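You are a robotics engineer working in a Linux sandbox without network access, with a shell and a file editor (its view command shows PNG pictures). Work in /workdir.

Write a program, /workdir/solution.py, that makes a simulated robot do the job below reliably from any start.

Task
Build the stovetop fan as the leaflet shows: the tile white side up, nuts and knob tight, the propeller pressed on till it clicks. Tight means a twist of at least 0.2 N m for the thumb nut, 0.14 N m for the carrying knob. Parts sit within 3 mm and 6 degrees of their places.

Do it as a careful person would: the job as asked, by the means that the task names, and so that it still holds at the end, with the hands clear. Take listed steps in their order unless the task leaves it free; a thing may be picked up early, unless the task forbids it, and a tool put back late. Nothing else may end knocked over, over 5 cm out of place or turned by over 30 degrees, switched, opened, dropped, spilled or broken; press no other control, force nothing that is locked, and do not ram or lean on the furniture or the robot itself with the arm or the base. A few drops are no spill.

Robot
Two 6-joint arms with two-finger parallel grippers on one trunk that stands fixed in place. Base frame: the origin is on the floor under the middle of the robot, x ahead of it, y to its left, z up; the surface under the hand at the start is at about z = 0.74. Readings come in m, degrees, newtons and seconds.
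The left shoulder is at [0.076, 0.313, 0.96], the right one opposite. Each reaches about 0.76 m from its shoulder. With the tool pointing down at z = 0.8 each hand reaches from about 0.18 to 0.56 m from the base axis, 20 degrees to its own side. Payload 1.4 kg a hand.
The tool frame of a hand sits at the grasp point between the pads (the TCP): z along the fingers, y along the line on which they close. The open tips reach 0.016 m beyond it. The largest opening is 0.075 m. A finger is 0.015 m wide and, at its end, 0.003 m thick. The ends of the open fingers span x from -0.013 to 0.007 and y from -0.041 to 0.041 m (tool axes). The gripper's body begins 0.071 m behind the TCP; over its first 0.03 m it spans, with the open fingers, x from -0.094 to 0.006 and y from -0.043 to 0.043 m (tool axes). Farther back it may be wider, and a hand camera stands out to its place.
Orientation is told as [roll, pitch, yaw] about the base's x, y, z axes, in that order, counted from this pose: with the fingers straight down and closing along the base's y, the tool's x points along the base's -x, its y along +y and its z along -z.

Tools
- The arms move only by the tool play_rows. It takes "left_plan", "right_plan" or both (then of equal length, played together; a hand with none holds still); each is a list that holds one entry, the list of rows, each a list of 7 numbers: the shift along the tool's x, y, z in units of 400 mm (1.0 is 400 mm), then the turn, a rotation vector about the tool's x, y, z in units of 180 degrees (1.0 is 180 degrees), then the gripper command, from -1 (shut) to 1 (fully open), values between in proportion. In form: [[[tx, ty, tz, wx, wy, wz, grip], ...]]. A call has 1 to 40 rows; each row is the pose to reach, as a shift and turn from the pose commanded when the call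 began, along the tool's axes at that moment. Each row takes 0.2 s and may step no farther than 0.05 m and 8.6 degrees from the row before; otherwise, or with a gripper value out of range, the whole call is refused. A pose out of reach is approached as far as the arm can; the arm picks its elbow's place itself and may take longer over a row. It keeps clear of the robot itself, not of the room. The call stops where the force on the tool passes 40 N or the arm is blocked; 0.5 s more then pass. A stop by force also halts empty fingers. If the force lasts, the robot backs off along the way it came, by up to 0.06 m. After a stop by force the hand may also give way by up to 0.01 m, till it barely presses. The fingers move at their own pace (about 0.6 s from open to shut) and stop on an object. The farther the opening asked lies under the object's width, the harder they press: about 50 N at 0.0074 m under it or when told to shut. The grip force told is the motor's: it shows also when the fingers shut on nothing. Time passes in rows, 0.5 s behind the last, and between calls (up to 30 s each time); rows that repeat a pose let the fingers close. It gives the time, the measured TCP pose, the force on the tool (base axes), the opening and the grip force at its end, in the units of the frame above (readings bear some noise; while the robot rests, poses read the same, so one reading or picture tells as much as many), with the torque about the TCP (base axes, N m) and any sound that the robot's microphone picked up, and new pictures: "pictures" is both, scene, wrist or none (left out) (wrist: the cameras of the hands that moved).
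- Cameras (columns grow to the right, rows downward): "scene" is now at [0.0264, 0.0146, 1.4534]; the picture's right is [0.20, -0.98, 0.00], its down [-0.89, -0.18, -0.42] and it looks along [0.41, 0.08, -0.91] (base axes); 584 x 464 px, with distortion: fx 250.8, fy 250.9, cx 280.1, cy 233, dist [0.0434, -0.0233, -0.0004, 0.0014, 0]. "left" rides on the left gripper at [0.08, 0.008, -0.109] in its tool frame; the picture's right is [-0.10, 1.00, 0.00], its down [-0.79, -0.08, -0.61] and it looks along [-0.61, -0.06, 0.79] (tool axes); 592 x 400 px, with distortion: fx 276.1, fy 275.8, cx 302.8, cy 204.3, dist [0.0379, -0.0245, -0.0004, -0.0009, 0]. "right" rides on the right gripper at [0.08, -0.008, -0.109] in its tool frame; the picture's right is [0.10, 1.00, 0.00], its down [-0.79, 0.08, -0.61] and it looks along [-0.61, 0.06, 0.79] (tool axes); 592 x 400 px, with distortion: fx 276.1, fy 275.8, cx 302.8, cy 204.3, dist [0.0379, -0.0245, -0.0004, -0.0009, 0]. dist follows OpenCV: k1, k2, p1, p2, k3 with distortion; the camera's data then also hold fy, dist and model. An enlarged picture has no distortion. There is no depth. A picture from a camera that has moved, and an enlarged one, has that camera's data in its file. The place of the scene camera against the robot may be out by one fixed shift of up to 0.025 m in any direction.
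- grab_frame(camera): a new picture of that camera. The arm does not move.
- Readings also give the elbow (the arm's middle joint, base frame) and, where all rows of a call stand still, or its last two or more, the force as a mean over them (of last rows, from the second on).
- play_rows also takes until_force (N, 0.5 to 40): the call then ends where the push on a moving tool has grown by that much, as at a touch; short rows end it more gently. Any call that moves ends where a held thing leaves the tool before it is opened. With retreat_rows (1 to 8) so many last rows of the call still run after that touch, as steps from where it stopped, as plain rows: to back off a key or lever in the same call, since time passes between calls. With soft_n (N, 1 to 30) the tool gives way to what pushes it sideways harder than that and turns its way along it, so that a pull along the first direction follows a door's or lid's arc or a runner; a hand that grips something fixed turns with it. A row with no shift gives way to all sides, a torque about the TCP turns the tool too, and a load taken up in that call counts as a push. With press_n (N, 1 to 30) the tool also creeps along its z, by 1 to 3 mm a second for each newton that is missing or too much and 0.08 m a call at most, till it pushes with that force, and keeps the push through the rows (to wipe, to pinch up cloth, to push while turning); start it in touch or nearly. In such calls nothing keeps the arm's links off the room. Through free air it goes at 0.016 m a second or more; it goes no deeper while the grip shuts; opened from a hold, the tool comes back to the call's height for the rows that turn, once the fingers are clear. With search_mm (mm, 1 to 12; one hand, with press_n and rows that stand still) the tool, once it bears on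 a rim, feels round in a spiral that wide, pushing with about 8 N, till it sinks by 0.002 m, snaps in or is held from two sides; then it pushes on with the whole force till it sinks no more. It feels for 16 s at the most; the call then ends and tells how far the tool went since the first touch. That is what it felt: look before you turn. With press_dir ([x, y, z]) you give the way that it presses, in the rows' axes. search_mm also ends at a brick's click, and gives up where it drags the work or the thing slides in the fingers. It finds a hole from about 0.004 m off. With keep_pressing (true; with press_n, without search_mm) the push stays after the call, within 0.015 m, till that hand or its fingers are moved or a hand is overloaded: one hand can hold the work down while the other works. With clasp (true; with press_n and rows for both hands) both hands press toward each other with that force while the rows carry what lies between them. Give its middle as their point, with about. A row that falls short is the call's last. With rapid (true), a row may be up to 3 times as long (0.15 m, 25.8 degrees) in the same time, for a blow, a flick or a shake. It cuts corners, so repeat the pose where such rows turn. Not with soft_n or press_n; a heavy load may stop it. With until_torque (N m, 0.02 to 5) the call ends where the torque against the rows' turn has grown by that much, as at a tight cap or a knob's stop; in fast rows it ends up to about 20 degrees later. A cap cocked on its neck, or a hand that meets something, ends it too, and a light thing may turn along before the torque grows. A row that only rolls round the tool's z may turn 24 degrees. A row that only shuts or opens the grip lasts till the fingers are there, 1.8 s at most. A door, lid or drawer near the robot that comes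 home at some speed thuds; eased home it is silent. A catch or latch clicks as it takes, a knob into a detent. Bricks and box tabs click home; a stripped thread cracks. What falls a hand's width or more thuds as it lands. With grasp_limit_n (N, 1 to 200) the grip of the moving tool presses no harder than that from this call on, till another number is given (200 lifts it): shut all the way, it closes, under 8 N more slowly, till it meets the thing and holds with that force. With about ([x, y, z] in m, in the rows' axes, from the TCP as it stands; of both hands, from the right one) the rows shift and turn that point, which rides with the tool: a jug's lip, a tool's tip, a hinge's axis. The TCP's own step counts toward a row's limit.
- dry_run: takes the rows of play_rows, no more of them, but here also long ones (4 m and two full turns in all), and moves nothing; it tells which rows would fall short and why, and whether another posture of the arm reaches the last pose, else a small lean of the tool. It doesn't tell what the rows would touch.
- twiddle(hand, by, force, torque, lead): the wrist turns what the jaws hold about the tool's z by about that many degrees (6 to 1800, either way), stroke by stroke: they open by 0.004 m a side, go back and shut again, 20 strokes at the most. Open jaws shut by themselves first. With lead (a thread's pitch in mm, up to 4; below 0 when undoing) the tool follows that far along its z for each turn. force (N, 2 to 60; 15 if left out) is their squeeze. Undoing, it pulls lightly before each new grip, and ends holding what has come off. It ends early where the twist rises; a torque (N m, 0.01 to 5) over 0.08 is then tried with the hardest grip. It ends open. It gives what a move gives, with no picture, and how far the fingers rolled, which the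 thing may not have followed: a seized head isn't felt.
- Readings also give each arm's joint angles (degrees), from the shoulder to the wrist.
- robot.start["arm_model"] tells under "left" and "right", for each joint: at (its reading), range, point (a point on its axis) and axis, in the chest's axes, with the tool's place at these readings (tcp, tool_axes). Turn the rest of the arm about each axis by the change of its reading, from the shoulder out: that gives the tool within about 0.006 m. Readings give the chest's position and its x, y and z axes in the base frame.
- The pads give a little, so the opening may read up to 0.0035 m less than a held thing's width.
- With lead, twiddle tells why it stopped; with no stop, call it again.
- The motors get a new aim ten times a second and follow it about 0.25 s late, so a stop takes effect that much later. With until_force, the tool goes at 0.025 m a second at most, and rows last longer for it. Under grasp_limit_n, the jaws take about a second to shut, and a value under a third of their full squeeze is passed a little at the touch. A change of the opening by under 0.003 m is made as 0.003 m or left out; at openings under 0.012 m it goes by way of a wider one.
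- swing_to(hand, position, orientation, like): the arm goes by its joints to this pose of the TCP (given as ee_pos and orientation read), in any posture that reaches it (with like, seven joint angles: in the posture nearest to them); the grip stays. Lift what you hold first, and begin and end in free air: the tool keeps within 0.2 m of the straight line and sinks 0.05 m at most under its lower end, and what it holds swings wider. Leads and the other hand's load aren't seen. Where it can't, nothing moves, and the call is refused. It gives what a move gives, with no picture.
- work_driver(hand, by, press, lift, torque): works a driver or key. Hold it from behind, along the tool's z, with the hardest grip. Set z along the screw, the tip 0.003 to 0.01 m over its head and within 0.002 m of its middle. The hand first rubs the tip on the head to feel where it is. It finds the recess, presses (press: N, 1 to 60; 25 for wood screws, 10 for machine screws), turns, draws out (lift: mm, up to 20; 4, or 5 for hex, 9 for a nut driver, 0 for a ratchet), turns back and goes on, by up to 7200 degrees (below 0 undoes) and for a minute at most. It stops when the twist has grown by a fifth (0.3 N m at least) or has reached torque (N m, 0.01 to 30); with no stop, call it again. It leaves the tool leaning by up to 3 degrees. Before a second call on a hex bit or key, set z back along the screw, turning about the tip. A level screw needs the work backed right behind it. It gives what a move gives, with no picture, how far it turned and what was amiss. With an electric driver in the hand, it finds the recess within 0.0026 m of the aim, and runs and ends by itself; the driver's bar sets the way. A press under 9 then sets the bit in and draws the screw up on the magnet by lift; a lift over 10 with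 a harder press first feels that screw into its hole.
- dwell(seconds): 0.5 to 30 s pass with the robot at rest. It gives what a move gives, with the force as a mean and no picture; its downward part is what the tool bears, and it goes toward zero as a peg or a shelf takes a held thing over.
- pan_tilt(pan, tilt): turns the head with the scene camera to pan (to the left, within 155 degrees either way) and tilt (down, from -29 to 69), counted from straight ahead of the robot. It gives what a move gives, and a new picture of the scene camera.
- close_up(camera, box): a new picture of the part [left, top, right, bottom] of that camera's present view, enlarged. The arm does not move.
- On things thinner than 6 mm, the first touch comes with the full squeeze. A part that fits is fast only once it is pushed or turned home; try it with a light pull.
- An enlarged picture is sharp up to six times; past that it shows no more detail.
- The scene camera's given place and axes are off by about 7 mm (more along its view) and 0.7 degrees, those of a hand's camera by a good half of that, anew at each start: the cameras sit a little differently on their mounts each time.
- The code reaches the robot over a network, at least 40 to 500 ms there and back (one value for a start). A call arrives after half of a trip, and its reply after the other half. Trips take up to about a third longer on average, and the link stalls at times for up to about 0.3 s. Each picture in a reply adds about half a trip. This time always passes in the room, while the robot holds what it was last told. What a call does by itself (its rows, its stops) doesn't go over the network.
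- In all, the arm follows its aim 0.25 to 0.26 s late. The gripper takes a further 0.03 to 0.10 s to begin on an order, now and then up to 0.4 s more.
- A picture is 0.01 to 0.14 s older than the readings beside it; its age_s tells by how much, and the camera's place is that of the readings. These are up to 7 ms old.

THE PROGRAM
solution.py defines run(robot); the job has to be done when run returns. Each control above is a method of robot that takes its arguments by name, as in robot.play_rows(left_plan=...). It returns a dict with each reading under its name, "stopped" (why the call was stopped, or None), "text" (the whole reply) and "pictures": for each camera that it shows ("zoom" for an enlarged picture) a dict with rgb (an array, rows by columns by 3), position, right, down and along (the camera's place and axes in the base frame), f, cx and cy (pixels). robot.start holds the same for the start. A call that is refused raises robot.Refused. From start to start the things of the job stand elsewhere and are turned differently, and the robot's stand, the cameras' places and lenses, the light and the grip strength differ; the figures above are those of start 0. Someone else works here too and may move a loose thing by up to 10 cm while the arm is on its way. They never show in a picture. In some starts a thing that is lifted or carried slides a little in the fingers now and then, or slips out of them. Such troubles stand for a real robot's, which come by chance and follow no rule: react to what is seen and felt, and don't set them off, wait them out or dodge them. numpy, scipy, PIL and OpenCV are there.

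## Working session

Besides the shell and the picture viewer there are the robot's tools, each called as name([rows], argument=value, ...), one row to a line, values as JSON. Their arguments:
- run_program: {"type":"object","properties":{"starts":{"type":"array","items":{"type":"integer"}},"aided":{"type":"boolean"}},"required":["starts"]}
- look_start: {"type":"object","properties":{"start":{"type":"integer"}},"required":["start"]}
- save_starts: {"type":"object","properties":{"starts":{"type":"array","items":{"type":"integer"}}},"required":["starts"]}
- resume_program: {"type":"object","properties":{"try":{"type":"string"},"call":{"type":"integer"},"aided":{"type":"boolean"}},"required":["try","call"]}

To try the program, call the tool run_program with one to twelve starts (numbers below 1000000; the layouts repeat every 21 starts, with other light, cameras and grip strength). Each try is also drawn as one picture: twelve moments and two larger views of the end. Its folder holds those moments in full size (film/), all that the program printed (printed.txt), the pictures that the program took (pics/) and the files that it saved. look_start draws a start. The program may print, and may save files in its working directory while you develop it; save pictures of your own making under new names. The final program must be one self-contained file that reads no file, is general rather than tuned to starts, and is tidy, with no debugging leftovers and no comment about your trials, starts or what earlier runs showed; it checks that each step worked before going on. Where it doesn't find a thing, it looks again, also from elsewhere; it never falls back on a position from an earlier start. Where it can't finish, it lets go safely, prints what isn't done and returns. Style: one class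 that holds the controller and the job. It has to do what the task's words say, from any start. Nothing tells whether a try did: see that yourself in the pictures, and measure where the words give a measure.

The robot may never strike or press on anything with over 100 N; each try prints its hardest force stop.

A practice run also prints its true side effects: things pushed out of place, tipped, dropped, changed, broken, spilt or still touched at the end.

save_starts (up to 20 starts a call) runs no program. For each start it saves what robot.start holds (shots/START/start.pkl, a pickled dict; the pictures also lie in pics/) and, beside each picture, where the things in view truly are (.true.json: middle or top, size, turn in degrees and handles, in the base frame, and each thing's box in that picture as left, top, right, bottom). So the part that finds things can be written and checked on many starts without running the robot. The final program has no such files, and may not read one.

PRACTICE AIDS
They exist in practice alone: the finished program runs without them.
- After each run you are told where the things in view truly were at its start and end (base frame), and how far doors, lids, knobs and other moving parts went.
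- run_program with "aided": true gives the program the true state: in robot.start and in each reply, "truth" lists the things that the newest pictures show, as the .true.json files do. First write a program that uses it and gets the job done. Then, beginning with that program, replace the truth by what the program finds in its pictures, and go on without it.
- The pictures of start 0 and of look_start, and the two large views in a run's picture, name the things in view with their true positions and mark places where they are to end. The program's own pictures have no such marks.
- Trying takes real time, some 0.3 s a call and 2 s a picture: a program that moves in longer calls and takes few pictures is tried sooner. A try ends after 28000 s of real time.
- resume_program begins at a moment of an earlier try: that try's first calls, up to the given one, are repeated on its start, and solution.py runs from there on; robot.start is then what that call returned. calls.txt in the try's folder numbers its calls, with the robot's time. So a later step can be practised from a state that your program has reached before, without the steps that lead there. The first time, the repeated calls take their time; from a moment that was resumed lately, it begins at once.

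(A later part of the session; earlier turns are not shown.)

run_program(starts=[0,2,16,17,3,4,1,8,9,12,18,7], aided=true)

```text
start 0: the program ran to its end; ended at 211 s after 124 calls; force stops 0; side effects: fan motor is still touched; picture: runs/068_start0/film.png
truly, at the start (base frame, m): fan foot middle [0.605, 0.02, 0.791], turned -178.0 degrees; round thermometer middle [0.696, 0.173, 0.747], turned -50.0 degrees; thermo tile middle [0.322, 0.418, 0.745], turned -35.0 degrees; finned block middle [0.577, 0.395, 0.79], turned 45.0 degrees; fan motor middle [0.361, 0.083, 0.755], turned -63.0 degrees; insulating spacer middle [0.545, 0.228, 0.745], turned -2.0 degrees; insulating spacer middle [0.414, 0.299, 0.745], turned -24.0 degrees; thumb nut middle [0.404, -0.087, 0.747], turned 116.0 degrees; thumb nut middle [0.371, -0.225, 0.747], turned -102.0 degrees; carrying knob middle [0.753, 0.48, 0.754], turned -85.0 degrees; propeller middle [0.512, -0.232, 0.755], turned -3.0 degrees
truly, at the end (base frame, m): fan foot middle [0.605, 0.02, 0.791], turned -178.0 degrees; thermo tile middle [0.322, 0.418, 0.745], turned -35.0 degrees; finned block middle [0.577, 0.395, 0.79], turned 45.0 degrees; fan motor middle [0.425, 0.132, 0.784], turned -176.0 degrees; insulating spacer middle [0.414, 0.299, 0.745], turned -24.0 degrees; thumb nut middle [0.404, -0.087, 0.747], turned 116.0 degrees; thumb nut middle [0.371, -0.225, 0.747], turned -102.0 degrees; propeller middle [0.512, -0.232, 0.755], turned -3.0 degrees; leaflet middle [0.857, 0.082, 0.873], turned -87.0 degrees
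setback: the fingers do not hold the motor
setback: the fingers do not hold the motor
setback: the fingers do not hold the motor
setback: the fingers do not hold the motor
setback: the fingers do not hold the motor
setback: the fingers do not hold the motor
FAILED the foot
setback: the fingers do not hold the motor
setback: the fingers do not hold the motor
setback: the fingers do not hold the motor
setback: the fingers do not hold the motor
setback: the fingers do not hold the motor
setback: the fingers do not hold the motor

start 2: the program ran to its end; ended at 586 s after 337 calls; force stops 0; side effects: none; picture: runs/068_start2/film.png
truly, at the start (base frame, m): fan foot middle [0.356, -0.014, 0.791], turned 142.0 degrees; round thermometer middle [0.756, 0.263, 0.747], turned 29.0 degrees; thermo tile middle [0.461, 0.175, 0.745], turned -151.0 degrees; finned block middle [0.615, 0.036, 0.79], turned -1.0 degrees; fan motor middle [0.551, -0.128, 0.755], turned -112.0 degrees; insulating spacer middle [0.395, 0.201, 0.745], turned 48.0 degrees; insulating spacer middle [0.622, 0.267, 0.745], turned 167.0 degrees; thumb nut middle [0.389, -0.324, 0.747], turned -48.0 degrees; thumb nut middle [0.409, -0.166, 0.747], turned -136.0 degrees; carrying knob middle [0.342, 0.163, 0.754], turned -82.0 degrees; propeller middle [0.576, -0.281, 0.755], turned -107.0 degrees
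truly, at the end (base frame, m): fan foot middle [0.339, 0.01, 0.791], turned -45.0 degrees; round thermometer middle [0.757, 0.263, 0.747], turned 29.0 degrees; thermo tile middle [0.461, 0.175, 0.745], turned -151.0 degrees; finned block middle [0.545, 0.085, 0.79], turned -5.0 degrees; fan motor middle [0.551, -0.128, 0.755], turned -112.0 degrees; insulating spacer middle [0.395, 0.201, 0.745], turned 48.0 degrees; insulating spacer middle [0.66, 0.328, 0.745], turned 169.0 degrees; thumb nut middle [0.389, -0.324, 0.747], turned -48.0 degrees; thumb nut middle [0.409, -0.166, 0.747], turned -136.0 degrees; carrying knob middle [0.307, 0.164, 0.754], turned -81.0 degrees; propeller middle [0.576, -0.281, 0.755], turned -107.0 degrees
setback: the spacer is not where it was
setback: the thermometer is not where it was
setback: the thermometer is not where it was
setback: the thermometer is not where it was
setback: the thermometer is not where it was
setback: the thermometer is not where it was
FAILED the thermometer

start 16: the program ran to its end; ended at 198 s after 127 calls; force stops 0; side effects: fan motor is still touched; picture: runs/068_start16/film.png
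truly, at the start (base frame, m): fan foot middle [0.412, 0.128, 0.791], turned -35.0 degrees; round thermometer middle [0.457, 0.362, 0.747], turned 119.0 degrees; thermo tile middle [0.762, 0.379, 0.745], turned -59.0 degrees; finned block middle [0.62, 0.158, 0.79], turned 179.0 degrees; fan motor middle [0.401, -0.014, 0.755], turned -62.0 degrees; insulating spacer middle [0.664, 0.273, 0.745], turned -164.0 degrees; insulating spacer middle [0.533, 0.353, 0.745], turned -90.0 degrees; thumb nut middle [0.458, -0.09, 0.747], turned 153.0 degrees; thumb nut middle [0.531, -0.249, 0.747], turned 81.0 degrees; carrying knob middle [0.5, 0.5, 0.754], turned -60.0 degrees; propeller middle [0.728, -0.3, 0.755], turned -96.0 degrees
truly, at the end (base frame, m): fan foot middle [0.412, 0.128, 0.791], turned -35.0 degrees; round thermometer middle [0.457, 0.362, 0.747], turned 119.0 degrees; thermo tile middle [0.762, 0.379, 0.745], turned -59.0 degrees; finned block middle [0.62, 0.158, 0.79], turned 179.0 degrees; fan motor middle [0.52, -0.095, 0.788], turned -46.0 degrees; insulating spacer middle [0.664, 0.273, 0.745], turned -164.0 degrees; insulating spacer middle [0.533, 0.353, 0.745], turned -90.0 degrees; thumb nut middle [0.458, -0.09, 0.747], turned 153.0 degrees; thumb nut middle [0.531, -0.249, 0.747], turned 81.0 degrees; carrying knob middle [0.5, 0.5, 0.754], turned -60.0 degrees; propeller middle [0.728, -0.3, 0.755], turned -96.0 degrees; leaflet middle [0.842, 0.098, 0.873], turned -88.0 degrees
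setback: the fingers do not hold the motor
setback: the fingers do not hold the motor
setback: the fingers do not hold the motor
setback: the fingers do not hold the motor
setback: the fingers do not hold the motor
setback: the fingers do not hold the motor
FAILED the foot
setback: the fingers do not hold the motor
setback: the fingers do not hold the motor
setback: the fingers do not hold the motor
setback: the fingers do not hold the motor
setback: the fingers do not hold the motor
setback: the fingers do not hold the motor

start 17: the program ran to its end; ended at 530 s after 390 calls; force stops 0; side effects: none; picture: runs/068_start17/film.png
truly, at the start (base frame, m): fan foot middle [0.609, -0.14, 0.791], turned -100.0 degrees; round thermometer middle [0.416, 0.021, 0.747], turned 6.0 degrees; thermo tile middle [0.361, -0.102, 0.745], turned 52.0 degrees; finned block middle [0.632, 0.171, 0.79], turned 132.0 degrees; fan motor middle [0.476, -0.207, 0.755], turned -119.0 degrees; insulating spacer middle [0.489, 0.199, 0.745], turned 163.0 degrees; insulating spacer middle [0.655, 0.06, 0.745], turned -10.0 degrees; thumb nut middle [0.555, -0.021, 0.747], turned 4.0 degrees; thumb nut middle [0.389, -0.285, 0.747], turned -6.0 degrees; carrying knob middle [0.476, -0.015, 0.754], turned 62.0 degrees; propeller middle [0.538, -0.365, 0.755], turned -42.0 degrees
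truly, at the end (base frame, m): fan foot middle [0.321, 0.007, 0.791], turned -46.0 degrees; round thermometer middle [0.294, -0.018, 0.759], turned 45.0 degrees; thermo tile middle [0.405, -0.118, 0.745], turned 27.0 degrees; finned block middle [0.632, 0.171, 0.79], turned 132.0 degrees; fan motor middle [0.476, -0.207, 0.755], turned -119.0 degrees; insulating spacer middle [0.489, 0.199, 0.745], turned 163.0 degrees; insulating spacer middle [0.655, 0.06, 0.745], turned -10.0 degrees; thumb nut middle [0.554, -0.019, 0.747], turned -3.0 degrees; thumb nut middle [0.389, -0.285, 0.747], turned -6.0 degrees; carrying knob middle [0.394, 0.065, 0.754], turned 77.0 degrees; propeller middle [0.538, -0.365, 0.755], turned -42.0 degrees
setback: the foot is not where it was
setback: the thermometer does not sit in its place
setback: no hand can reach the thermometer
setback: no hand can reach the thermometer
setback: no hand can reach the thermometer
setback: no hand can reach the thermometer
setback: no hand can reach the thermometer
FAILED the thermometer

start 3: the program ran to its end; ended at 2756 s after 1462 calls; force stops 0; side effects: none; picture: runs/068_start3/film.png
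truly, at the start (base frame, m): fan foot middle [0.617, -0.009, 0.791], turned 105.0 degrees; round thermometer middle [0.507, 0.334, 0.747], turned -176.0 degrees; thermo tile middle [0.439, -0.01, 0.745], turned -153.0 degrees; finned block middle [0.513, 0.18, 0.79], turned -85.0 degrees; fan motor middle [0.487, -0.082, 0.755], turned -97.0 degrees; insulating spacer middle [0.458, 0.406, 0.745], turned 68.0 degrees; insulating spacer middle [0.658, 0.314, 0.745], turned 132.0 degrees; thumb nut middle [0.361, -0.029, 0.747], turned 6.0 degrees; thumb nut middle [0.44, -0.381, 0.747], turned -153.0 degrees; carrying knob middle [0.597, 0.168, 0.754], turned -151.0 degrees; propeller middle [0.57, -0.27, 0.755], turned 83.0 degrees
truly, at the end (base frame, m): fan foot middle [0.333, 0.006, 0.791], turned 4.0 degrees; round thermometer middle [0.337, -0.033, 0.755], turned -56.0 degrees; thermo tile middle [0.333, 0.025, 0.819], turned 94.0 degrees; finned block middle [0.332, 0.022, 0.874], turned 4.0 degrees; fan motor middle [0.335, -0.023, 0.878], turned 4.0 degrees; insulating spacer middle [0.392, 0.028, 0.819], turned -31.0 degrees; insulating spacer middle [0.272, 0.02, 0.819], turned 132.0 degrees; thumb nut middle [0.272, 0.021, 0.838], turned 103.0 degrees; carrying knob middle [0.332, 0.025, 0.93], turned -139.0 degrees; propeller middle [0.337, -0.047, 0.877], turned 12.0 degrees
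setback: the fingers do not hold the foot
setback: the tile is not where it was
DONE

start 4: the program ran to its end; ended at 383 s after 312 calls; force stops 0; side effects: none; picture: runs/068_start4/film.png
truly, at the start (base frame, m): fan foot middle [0.456, 0.001, 0.791], turned -179.0 degrees; round thermometer middle [0.489, 0.153, 0.747], turned 2.0 degrees; thermo tile middle [0.633, 0.342, 0.745], turned 94.0 degrees; finned block middle [0.636, 0.094, 0.79], turned 56.0 degrees; fan motor middle [0.601, -0.06, 0.755], turned -95.0 degrees; insulating spacer middle [0.514, 0.382, 0.745], turned -63.0 degrees; insulating spacer middle [0.435, 0.259, 0.745], turned -33.0 degrees; thumb nut middle [0.283, -0.239, 0.747], turned 164.0 degrees; thumb nut middle [0.376, -0.226, 0.747], turned -164.0 degrees; carrying knob middle [0.54, 0.217, 0.754], turned -149.0 degrees; propeller middle [0.547, -0.236, 0.755], turned -109.0 degrees
truly, at the end (base frame, m): fan foot middle [0.333, 0.007, 0.791], turned -45.0 degrees; round thermometer middle [0.307, -0.019, 0.759], turned -45.0 degrees; thermo tile middle [0.633, 0.342, 0.745], turned 94.0 degrees; finned block middle [0.636, 0.094, 0.79], turned 56.0 degrees; fan motor middle [0.601, -0.06, 0.755], turned -95.0 degrees; insulating spacer middle [0.514, 0.382, 0.745], turned -63.0 degrees; insulating spacer middle [0.435, 0.259, 0.745], turned -33.0 degrees; thumb nut middle [0.283, -0.239, 0.747], turned 164.0 degrees; thumb nut middle [0.376, -0.226, 0.747], turned -164.0 degrees; carrying knob middle [0.54, 0.217, 0.754], turned -149.0 degrees; propeller middle [0.547, -0.236, 0.755], turned -109.0 degrees
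setback: the thermometer does not sit in its place
setback: no hand can reach the thermometer
setback: no hand can reach the thermometer
setback: no hand can reach the thermometer
setback: no hand can reach the thermometer
setback: no hand can reach the thermometer
FAILED the thermometer

start 1: the program ran to its end; ended at 1746 s after 1031 calls; force stops 0; side effects: none; picture: runs/068_start1/film.png
truly, at the start (base frame, m): fan foot middle [0.314, -0.025, 0.791], turned -60.0 degrees; round thermometer middle [0.57, -0.135, 0.747], turned -151.0 degrees; thermo tile middle [0.479, 0.093, 0.745], turned -38.0 degrees; finned block middle [0.587, 0.217, 0.79], turned -105.0 degrees; fan motor middle [0.453, -0.207, 0.755], turned -101.0 degrees; insulating spacer middle [0.545, 0.029, 0.745], turned 3.0 degrees; insulating spacer middle [0.477, 0.157, 0.745], turned 69.0 degrees; thumb nut middle [0.508, -0.279, 0.747], turned -176.0 degrees; thumb nut middle [0.381, -0.318, 0.747], turned 40.0 degrees; carrying knob middle [0.672, -0.027, 0.754], turned -23.0 degrees; propeller middle [0.539, -0.455, 0.755], turned 47.0 degrees
truly, at the end (base frame, m): fan foot middle [0.344, 0.013, 0.791], turned -45.0 degrees; round thermometer middle [0.316, -0.015, 0.755], turned -142.0 degrees; thermo tile middle [0.356, 0.026, 0.819], turned -135.0 degrees; finned block middle [0.354, 0.024, 0.874], turned -44.0 degrees; fan motor middle [0.453, -0.207, 0.755], turned -101.0 degrees; insulating spacer middle [0.314, 0.068, 0.819], turned -16.0 degrees; insulating spacer middle [0.398, -0.016, 0.819], turned 144.0 degrees; thumb nut middle [0.399, -0.016, 0.838], turned 134.0 degrees; thumb nut middle [0.314, 0.069, 0.838], turned 113.0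 degrees; carrying knob middle [0.672, -0.027, 0.754], turned -23.0 degrees; propeller middle [0.539, -0.455, 0.755], turned 47.0 degrees
setback: the thermometer is not where it was
setback: the left arm was stopped: stopped in row 5 (left hand): the held thing left the tool; the commanded pose is now the measured one
setback: the right arm was stopped: stopped in row 7 (right hand): the held thing left the tool; the commanded pose is now the measured one
setback: the nut does not show between the fingers
setback: the nut does not show on its stud
setback: the nut does not show on its stud
setback: the nut does not show on its stud
setback: the nut does not show on its stud
setback: the nut does not show on its stud
setback: the nut does not show on its stud
FAILED the second thumb nut

start 8: the program ran to its end; ended at 536 s after 423 calls; force stops 0; side effects: none; picture: runs/068_start8/film.png
truly, at the start (base frame, m): fan foot middle [0.461, 0.035, 0.791], turned -168.0 degrees; round thermometer middle [0.45, 0.301, 0.747], turned 53.0 degrees; thermo tile middle [0.619, -0.054, 0.745], turned -114.0 degrees; finned block middle [0.741, 0.372, 0.79], turned -10.0 degrees; fan motor middle [0.458, -0.14, 0.755], turned -108.0 degrees; insulating spacer middle [0.474, 0.208, 0.745], turned -70.0 degrees; insulating spacer middle [0.596, 0.293, 0.745], turned 28.0 degrees; thumb nut middle [0.548, -0.119, 0.747], turned 11.0 degrees; thumb nut middle [0.323, -0.047, 0.747], turned -25.0 degrees; carrying knob middle [0.545, 0.391, 0.754], turned 33.0 degrees; propeller middle [0.578, -0.266, 0.755], turned 1.0 degrees
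truly, at the end (base frame, m): fan foot middle [0.338, 0.013, 0.791], turned -43.0 degrees; round thermometer middle [0.314, -0.013, 0.759], turned 37.0 degrees; thermo tile middle [0.619, -0.054, 0.745], turned -114.0 degrees; finned block middle [0.741, 0.372, 0.79], turned -10.0 degrees; fan motor middle [0.458, -0.14, 0.755], turned -108.0 degrees; insulating spacer middle [0.474, 0.208, 0.745], turned -70.0 degrees; insulating spacer middle [0.596, 0.293, 0.745], turned 28.0 degrees; thumb nut middle [0.548, -0.119, 0.747], turned 11.0 degrees; thumb nut middle [0.332, -0.162, 0.747], turned -94.0 degrees; carrying knob middle [0.545, 0.391, 0.754], turned 33.0 degrees; propeller middle [0.578, -0.266, 0.755], turned 1.0 degrees
setback: the thermometer is not where it was
setback: the thermometer does not sit in its place
setback: the thermometer does not sit in its place
setback: no hand can reach the thermometer
setback: no hand can reach the thermometer
setback: no hand can reach the thermometer
FAILED the thermometer

start 9: the program ran to its end; ended at 521 s after 327 calls; force stops 0; side effects: none; picture: runs/068_start9/film.png
truly, at the start (base frame, m): fan foot middle [0.523, -0.111, 0.791], turned 174.0 degrees; round thermometer middle [0.268, 0.156, 0.747], turned 48.0 degrees; thermo tile middle [0.448, 0.078, 0.745], turned 49.0 degrees; finned block middle [0.499, 0.37, 0.79], turned -145.0 degrees; fan motor middle [0.41, -0.233, 0.755], turned -77.0 degrees; insulating spacer middle [0.409, -0.013, 0.745], turned 26.0 degrees; insulating spacer middle [0.445, 0.162, 0.745], turned -119.0 degrees; thumb nut middle [0.604, -0.277, 0.747], turned 68.0 degrees; thumb nut middle [0.454, -0.399, 0.747], turned 133.0 degrees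; carrying knob middle [0.607, 0.121, 0.754], turned 156.0 degrees; propeller middle [0.571, -0.43, 0.755], turned -89.0 degrees
truly, at the end (base frame, m): fan foot middle [0.336, 0.001, 0.791], turned -46.0 degrees; round thermometer middle [0.31, -0.024, 0.759], turned 34.0 degrees; thermo tile middle [0.461, 0.068, 0.745], turned 61.0 degrees; finned block middle [0.499, 0.37, 0.79], turned -145.0 degrees; fan motor middle [0.41, -0.233, 0.755], turned -77.0 degrees; insulating spacer middle [0.377, -0.168, 0.745], turned 122.0 degrees; insulating spacer middle [0.445, 0.162, 0.745], turned -119.0 degrees; thumb nut middle [0.604, -0.277, 0.747], turned 68.0 degrees; thumb nut middle [0.454, -0.399, 0.747], turned 133.0 degrees; carrying knob middle [0.607, 0.121, 0.754], turned 156.0 degrees; propeller middle [0.571, -0.43, 0.755], turned -89.0 degrees
setback: the thermometer does not sit in its place
setback: no hand can reach the thermometer
setback: no hand can reach the thermometer
setback: no hand can reach the thermometer
setback: no hand can reach the thermometer
setback: no hand can reach the thermometer
FAILED the thermometer

start 12: the program ran to its end; ended at 580 s after 409 calls; force stops 0; side effects: none; picture: runs/068_start12/film.png
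truly, at the start (base frame, m): fan foot middle [0.562, 0.116, 0.791], turned 84.0 degrees; round thermometer middle [0.568, -0.069, 0.747], turned 101.0 degrees; thermo tile middle [0.444, 0.334, 0.745], turned 161.0 degrees; finned block middle [0.534, 0.302, 0.79], turned -79.0 degrees; fan motor middle [0.466, -0.032, 0.755], turned -64.0 degrees; insulating spacer middle [0.642, 0.436, 0.745], turned -53.0 degrees; insulating spacer middle [0.417, 0.046, 0.745], turned 29.0 degrees; thumb nut middle [0.39, -0.29, 0.747], turned 2.0 degrees; thumb nut middle [0.66, -0.119, 0.747], turned -58.0 degrees; carrying knob middle [0.573, 0.423, 0.754], turned -103.0 degrees; propeller middle [0.524, -0.253, 0.755], turned 163.0 degrees
truly, at the end (base frame, m): fan foot middle [0.337, 0.008, 0.791], turned -46.0 degrees; round thermometer middle [0.311, -0.018, 0.759], turned 132.0 degrees; thermo tile middle [0.444, 0.334, 0.745], turned 161.0 degrees; finned block middle [0.534, 0.302, 0.79], turned -79.0 degrees; fan motor middle [0.483, -0.055, 0.755], turned -40.0 degrees; insulating spacer middle [0.642, 0.436, 0.745], turned -53.0 degrees; insulating spacer middle [0.419, 0.119, 0.745], turned 26.0 degrees; thumb nut middle [0.39, -0.29, 0.747], turned 2.0 degrees; thumb nut middle [0.66, -0.119, 0.747], turned -58.0 degrees; carrying knob middle [0.573, 0.423, 0.754], turned -103.0 degrees; propeller middle [0.524, -0.253, 0.755], turned 163.0 degrees
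setback: the thermometer does not sit in its place
setback: no hand can reach the thermometer
setback: the thermometer is not where it was
setback: the thermometer is not where it was
setback: the thermometer is not where it was
setback: the thermometer is not where it was
FAILED the thermometer

start 18: the program ran to its end; ended at 209 s after 144 calls; force stops 0; side effects: fan motor is still touched; picture: runs/068_start18/film.png
truly, at the start (base frame, m): fan foot middle [0.627, -0.033, 0.791], turned 7.0 degrees; round thermometer middle [0.591, 0.318, 0.747], turned 136.0 degrees; thermo tile middle [0.444, 0.234, 0.745], turned -140.0 degrees; finned block middle [0.571, 0.162, 0.79], turned -67.0 degrees; fan motor middle [0.468, -0.042, 0.755], turned -52.0 degrees; insulating spacer middle [0.691, 0.262, 0.745], turned -103.0 degrees; insulating spacer middle [0.705, 0.171, 0.745], turned -102.0 degrees; thumb nut middle [0.506, 0.028, 0.747], turned 130.0 degrees; thumb nut middle [0.385, -0.018, 0.747], turned -160.0 degrees; carrying knob middle [0.351, 0.306, 0.754], turned -156.0 degrees; propeller middle [0.533, -0.253, 0.755], turned -57.0 degrees
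truly, at the end (base frame, m): fan foot middle [0.627, -0.033, 0.791], turned 7.0 degrees; round thermometer middle [0.591, 0.318, 0.747], turned 136.0 degrees; thermo tile middle [0.444, 0.234, 0.745], turned -140.0 degrees; finned block middle [0.571, 0.162, 0.79], turned -67.0 degrees; fan motor middle [0.443, -0.105, 0.785], turned -44.0 degrees; insulating spacer middle [0.691, 0.262, 0.745], turned -103.0 degrees; insulating spacer middle [0.705, 0.171, 0.745], turned -102.0 degrees; thumb nut middle [0.506, 0.028, 0.747], turned 130.0 degrees; thumb nut middle [0.385, -0.018, 0.747], turned -160.0 degrees; carrying knob middle [0.351, 0.306, 0.754], turned -156.0 degrees; propeller middle [0.533, -0.253, 0.755], turned -57.0 degrees; leaflet middle [0.85, -0.021, 0.873], turned -91.0 degrees
setback: the fingers do not hold the motor
setback: the fingers do not hold the motor
setback: the fingers do not hold the motor
setback: the fingers do not hold the motor
setback: the fingers do not hold the motor
setback: the fingers do not hold the motor
FAILED the foot
setback: the fingers do not hold the motor
setback: the fingers do not hold the motor
setback: the fingers do not hold the motor
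setback: the fingers do not hold the motor
setback: the fingers do not hold the motor
setback: the fingers do not hold the motor

start 7: the program ran to its end; ended at 179 s after 127 calls; force stops 0; side effects: fan motor is still touched; picture: runs/068_start7/film.png
truly, at the start (base frame, m): fan foot middle [0.452, 0.104, 0.791], turned 143.0 degrees; round thermometer middle [0.401, 0.456, 0.747], turned -134.0 degrees; thermo tile middle [0.301, 0.206, 0.745], turned 177.0 degrees; finned block middle [0.645, 0.198, 0.79], turned -134.0 degrees; fan motor middle [0.477, -0.047, 0.755], turned -91.0 degrees; insulating spacer middle [0.333, 0.455, 0.745], turned 70.0 degrees; insulating spacer middle [0.395, 0.237, 0.745], turned -168.0 degrees; thumb nut middle [0.661, 0.011, 0.747], turned 174.0 degrees; thumb nut middle [0.414, -0.036, 0.747], turned -51.0 degrees; carrying knob middle [0.558, 0.383, 0.754], turned 30.0 degrees; propeller middle [0.562, -0.187, 0.755], turned -77.0 degrees
truly, at the end (base frame, m): fan foot middle [0.452, 0.104, 0.791], turned 143.0 degrees; round thermometer middle [0.401, 0.456, 0.747], turned -134.0 degrees; thermo tile middle [0.301, 0.206, 0.745], turned 177.0 degrees; finned block middle [0.645, 0.198, 0.79], turned -134.0 degrees; fan motor middle [0.478, -0.077, 0.785], turned -63.0 degrees; insulating spacer middle [0.333, 0.455, 0.745], turned 70.0 degrees; insulating spacer middle [0.395, 0.237, 0.745], turned -168.0 degrees; thumb nut middle [0.661, 0.011, 0.747], turned 174.0 degrees; thumb nut middle [0.414, -0.036, 0.747], turned -51.0 degrees; carrying knob middle [0.558, 0.383, 0.754], turned 30.0 degrees; propeller middle [0.562, -0.187, 0.755], turned -77.0 degrees; leaflet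 middle [0.854, 0.139, 0.873], turned -85.0 degrees
setback: the fingers do not hold the motor
setback: the fingers do not hold the motor
setback: the fingers do not hold the motor
setback: the fingers do not hold the motor
setback: the fingers do not hold the motor
setback: the fingers do not hold the motor
FAILED the foot
setback: the fingers do not hold the motor
setback: the fingers do not hold the motor
setback: the fingers do not hold the motor
setback: the fingers do not hold the motor
setback: the fingers do not hold the motor
setback: the fingers do not hold the motor
```

View /workdir/runs/068_start3/film.png

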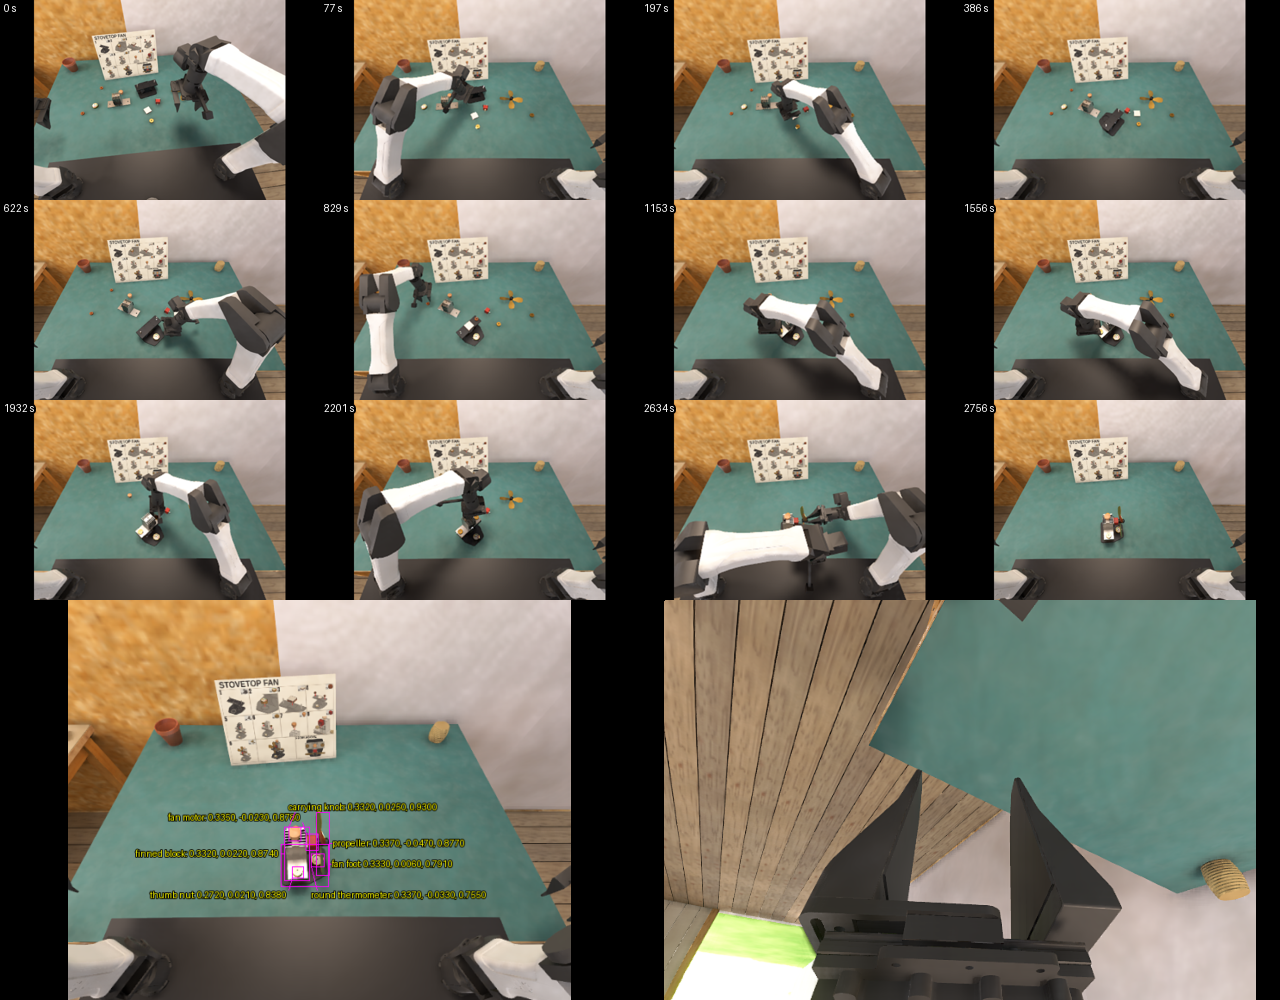

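```bash
cd /workdir; grep -E "STEP|setback|TRUE|SQUEEZE|MEASURE|GAUGE|TIGHTEN" runs/068_start3/log.txt | cut -c1-330 | sed 's/therm.*| nut/.. nut/' | tail -52 | cut -c1-200
```

```text
[523 876s] MEASURE spacer [-0.19 -0.95 -0.09 -0.5  -1.02  0.16]
[524 876s] TRUE the second spacer [0.322, 0.009, 0.791] -45.0 therm 1,-57,15 y-60 t0 | tile 1,-0,79 y90 t0 | space 60,-1,79 y-35 t0 | space -59,-0,79 y128 t0
[524 876s] STEP 6 the finned block cpu 124
[654 1037s] MEASURE block [-0.57  0.46  0.24  0.23 -0.03  0.09]
[655 1037s] TRUE the finned block [0.322, 0.009, 0.791] -45.0 therm 1,-57,15 y-60 t0 | tile 1,-0,79 y90 t0 | block 0,-3,134 y0 t0 | space 60,-1,79 y-35 t0 | space -59,-0,79 y128 t0
[655 1037s] STEP 7 the first thumb nut cpu 142
[767 1164s] GAUGE nut 6.25 expected 6.00 fan [343.46  21.57] -45.2
[786 1264s] GAUGE nut 4.11 expected 4.01 fan [342.6   21.15] -45.5
[805 1367s] GAUGE nut 2.56 expected 2.03 fan [342.95  20.94] -45.4
[822 1451s] GAUGE nut 1.08 expected 0.40 fan [341.72  20.27] -45.0
[840 1476s] TIGHTEN right 14 (0.43,) 0.09 T [0.09 0.04 0.09 0.07 0.04 0.07 0.12 0.05] fan [344.15  20.86] -44.9 hand [-0.43  0.66 -0.16  4.81]
[860 1501s] TIGHTEN right 14 (0.43,) 0.07 T [0.06 0.04 0.03 0.07 0.07 0.07 0.05 0.02] fan [344.1  20.5] -44.9 hand [-0.17  0.8  -0.7   1.19]
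[880 1526s] TIGHTEN right 14 (0.43,) 0.15 T [0.01 0.05 0.1  0.09 0.07 0.07 0.15 0.15] fan [344.35  20.18] -45.0 hand [0.94 2.08 0.57 1.64]
[899 1548s] TIGHTEN right 14 (0.43,) 0.44 T [0.27 0.35 0.37 0.35 0.4  0.44 0.43] fan [343.94  20.52] -44.8 hand [ -0.94   1.04  -0.21 -48.9 ]
[904 1555s] GAUGE nut 0.81 expected 0.40 fan [342.19  20.09] -45.9
[905 1555s] TRUE the first thumb nut [0.32, 0.008, 0.791] -46.0 .. nut -60,0,98 y99 t0
[905 1555s] STEP 8 the second thumb nut cpu 161
[951 1616s] GAUGE nut 5.82 expected 6.00 fan [341.64  20.88] -45.6
[970 1716s] GAUGE nut 4.21 expected 4.01 fan [339.76  22.18] -45.3
[989 1815s] GAUGE nut 5.78 expected 2.03 fan [337.41  25.8 ] -45.2
[1006 1897s] GAUGE nut 0.62 expected 0.40 fan [340.58  22.15] -45.5
[1024 1922s] TIGHTEN right 14 (0.43,) 0.08 T [0.06 0.05 0.07 0.07 0.1  0.05 0.07 0.07] fan [340.78  21.92] -45.5 hand [ 0.22 -0.    3.25  5.57]
[1044 1946s] TIGHTEN right 14 (0.43,) 0.07 T [0.05 0.06 0.07 0.04 0.02 0.04 0.04 0.06] fan [340.82  23.08] -45.4 hand [-0.22 -0.51  2.06  2.32]
[1066 1972s] TIGHTEN right 14 (0.43,) 0.46 T [0.06 0.06 0.07 0.15 0.29 0.31 0.4  0.38 0.43 0.48] fan [340.1   22.18] -45.6 hand [  0.09   0.1    0.38 -14.43]
[1071 1976s] GAUGE nut 0.20 expected 0.40 fan [340.04  22.59] -45.5
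[1072 1976s] TRUE the second thumb nut [0.322, 0.009, 0.791] -46.0 .. nut 60,0,98 y-129 t0
[1072 1976s] STEP 9 the knob cpu 173
[1136 2068s] GAUGE knob 6.15 expected 6.00 fan [340.08  18.64] -46.2
[1152 2158s] GAUGE knob 4.25 expected 4.11 fan [340.98  19.16] -46.3
[1168 2245s] GAUGE knob 2.46 expected 2.22 fan [340.97  19.07] -46.5
[1183 2322s] GAUGE knob 0.88 expected 0.57 fan [341.44  18.88] -46.7
[1209 2357s] TIGHTEN left 18 (0.34,) 0.1 T [ 0.08  0.1   0.05  0.08  0.1   0.05  0.12  0.09  0.04  0.06  0.02 -0.    0.02] fan [341.7  19.7] -46.6 hand [-1.81  0.32 -0.64  5.8 ]
[1236 2388s] TIGHTEN left 18 (0.34,) 0.09 T [0.11 0.06 0.11 0.05 0.05 0.11 0.07 0.06 0.04 0.01 0.05 0.06 0.08 0.05 0.08] fan [341.83  19.65] -46.6 hand [-0.74 -0.31 -0.27  3.42]
[1262 2418s] TIGHTEN left 18 (0.34,) 0.37 T [0.05 0.08 0.05 0.06 0.18 0.22 0.2  0.3  0.31 0.27 0.31 0.27 0.34 0.39] fan [341.42  19.51] -46.7 hand [ -0.09  -0.46  -0.08 -35.88]
[1267 2424s] GAUGE knob 0.40 expected 0.57 fan [341.53  18.67] -46.9
[1268 2424s] TRUE the knob [0.323, 0.01, 0.791] -46.0 .. nut 61,-0,98 y-129 t0 | knob -0,-0,190 y-143 t0
[1268 2424s] STEP 10 the motor cpu 187
[1317 2498s] MEASURE motor [0.37 0.88 0.35 1.97 0.03 0.22]
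[1318 2498s] TRUE the motor [0.323, 0.01, 0.791] -47.0 .. nut 60,1,98 y-128 t0 | knob -1,-0,190 y-142 t0
[1318 2498s] STEP 11 the propeller cpu 196
[1437 2691s] SQUEEZE 4 None [ 0.9 -3.6  0.2] [-0.2  4.1  1.5] [-20.5   2.2 112.9]
[1438 2694s] SQUEEZE 8 None [ 0.2 -4.6 -0.7] [-0.4  6.2 -0.6] [-20.4   2.3 112.1]
[1439 2697s] SQUEEZE 12 None [ 0.1 -6.2 -0.6] [-2.1  9.4 -1.3] [-19.8   2.6 110.5]
[1440 2700s] SQUEEZE 16 None [  1.4 -10.6   0.5] [-2.7 13.8  0.7] [-19.7   2.4 107.9]
[1441 2703s] SQUEEZE 20 None [ -1.8 -11.1   0.4] [-0.9 16.6 -0.4] [-19.2   2.5 107.1]
[1442 2706s] SQUEEZE 24 None [  0.  -13.6  -0.2] [-2.6 20.2  0.5] [-18.8   2.7 106.2]
[1443 2708s] SQUEEZE 28 snap [  1.3 -20.9  -0.1] [-2.2 23.6 -1.1] [-18.9   1.9 104.5]
[1444 2711s] SQUEEZE 14.0 None [-0.3 -9.7 -0.1] [-1.6 12.6  0.4] [-19.4   1.6 106.8]
[1445 2714s] SQUEEZE 0 None [-0.3  1.9  1.1] [ 1.4 -0.4  1.2] [-20.6   1.7 111.4]
[1457 2743s] MEASURE propeller [ 0.6   0.62 -0.45 -1.64  0.57  1.02]
[1458 2743s] TRUE the propeller [0.333, 0.006, 0.791] 4.0 .. nut 60,0,98 y-128 t0 | knob 0,1,190 y-143 t0 | prope 0,-72,137 y8 t92
[1462 2756s] TRUE end [0.333, 0.006, 0.791] 4.0 .. nut 60,0,98 y-128 t0 | knob 0,1,190 y-143 t0 | prope 0,-72,137 y8 t92
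```

```bash
cd /workdir && ls && wc -l src/*.py
```

```text
__pycache__
ba.py
ba2.py
ba3.py
ba_f.py
built.py
cal1.py
cal2.py
dev_a.py
dev_b.py
dev_c.py
dev_data.py
dev_nut.py
dev_servo.py
devlib.py
ed.py
feas.py
fl.py
kin.py
lg
mk.sh
mock.py
mock2.py
models2.py
models_cal.py
mont.py
off.py
pics
plot.py
runs
shots
site_eval.py
solution.py
src
src_v1
src_v2
start0
t.py
t2.py
tmp
views.py
    87 src/a_geometry.py
   142 src/b_shapes.py
   117 src/c_parts.py
   221 src/d_vision.py
    76 src/e_arms.py
    90 src/f_gripper.py
   228 src/k_motion.py
   195 src/l_looking.py
   227 src/m_handling.py
   228 src/n_fitting.py
   105 src/o_a_screwing.py
    98 src/o_z_pressing.py
   115 src/p_job.py
  1929 total
```

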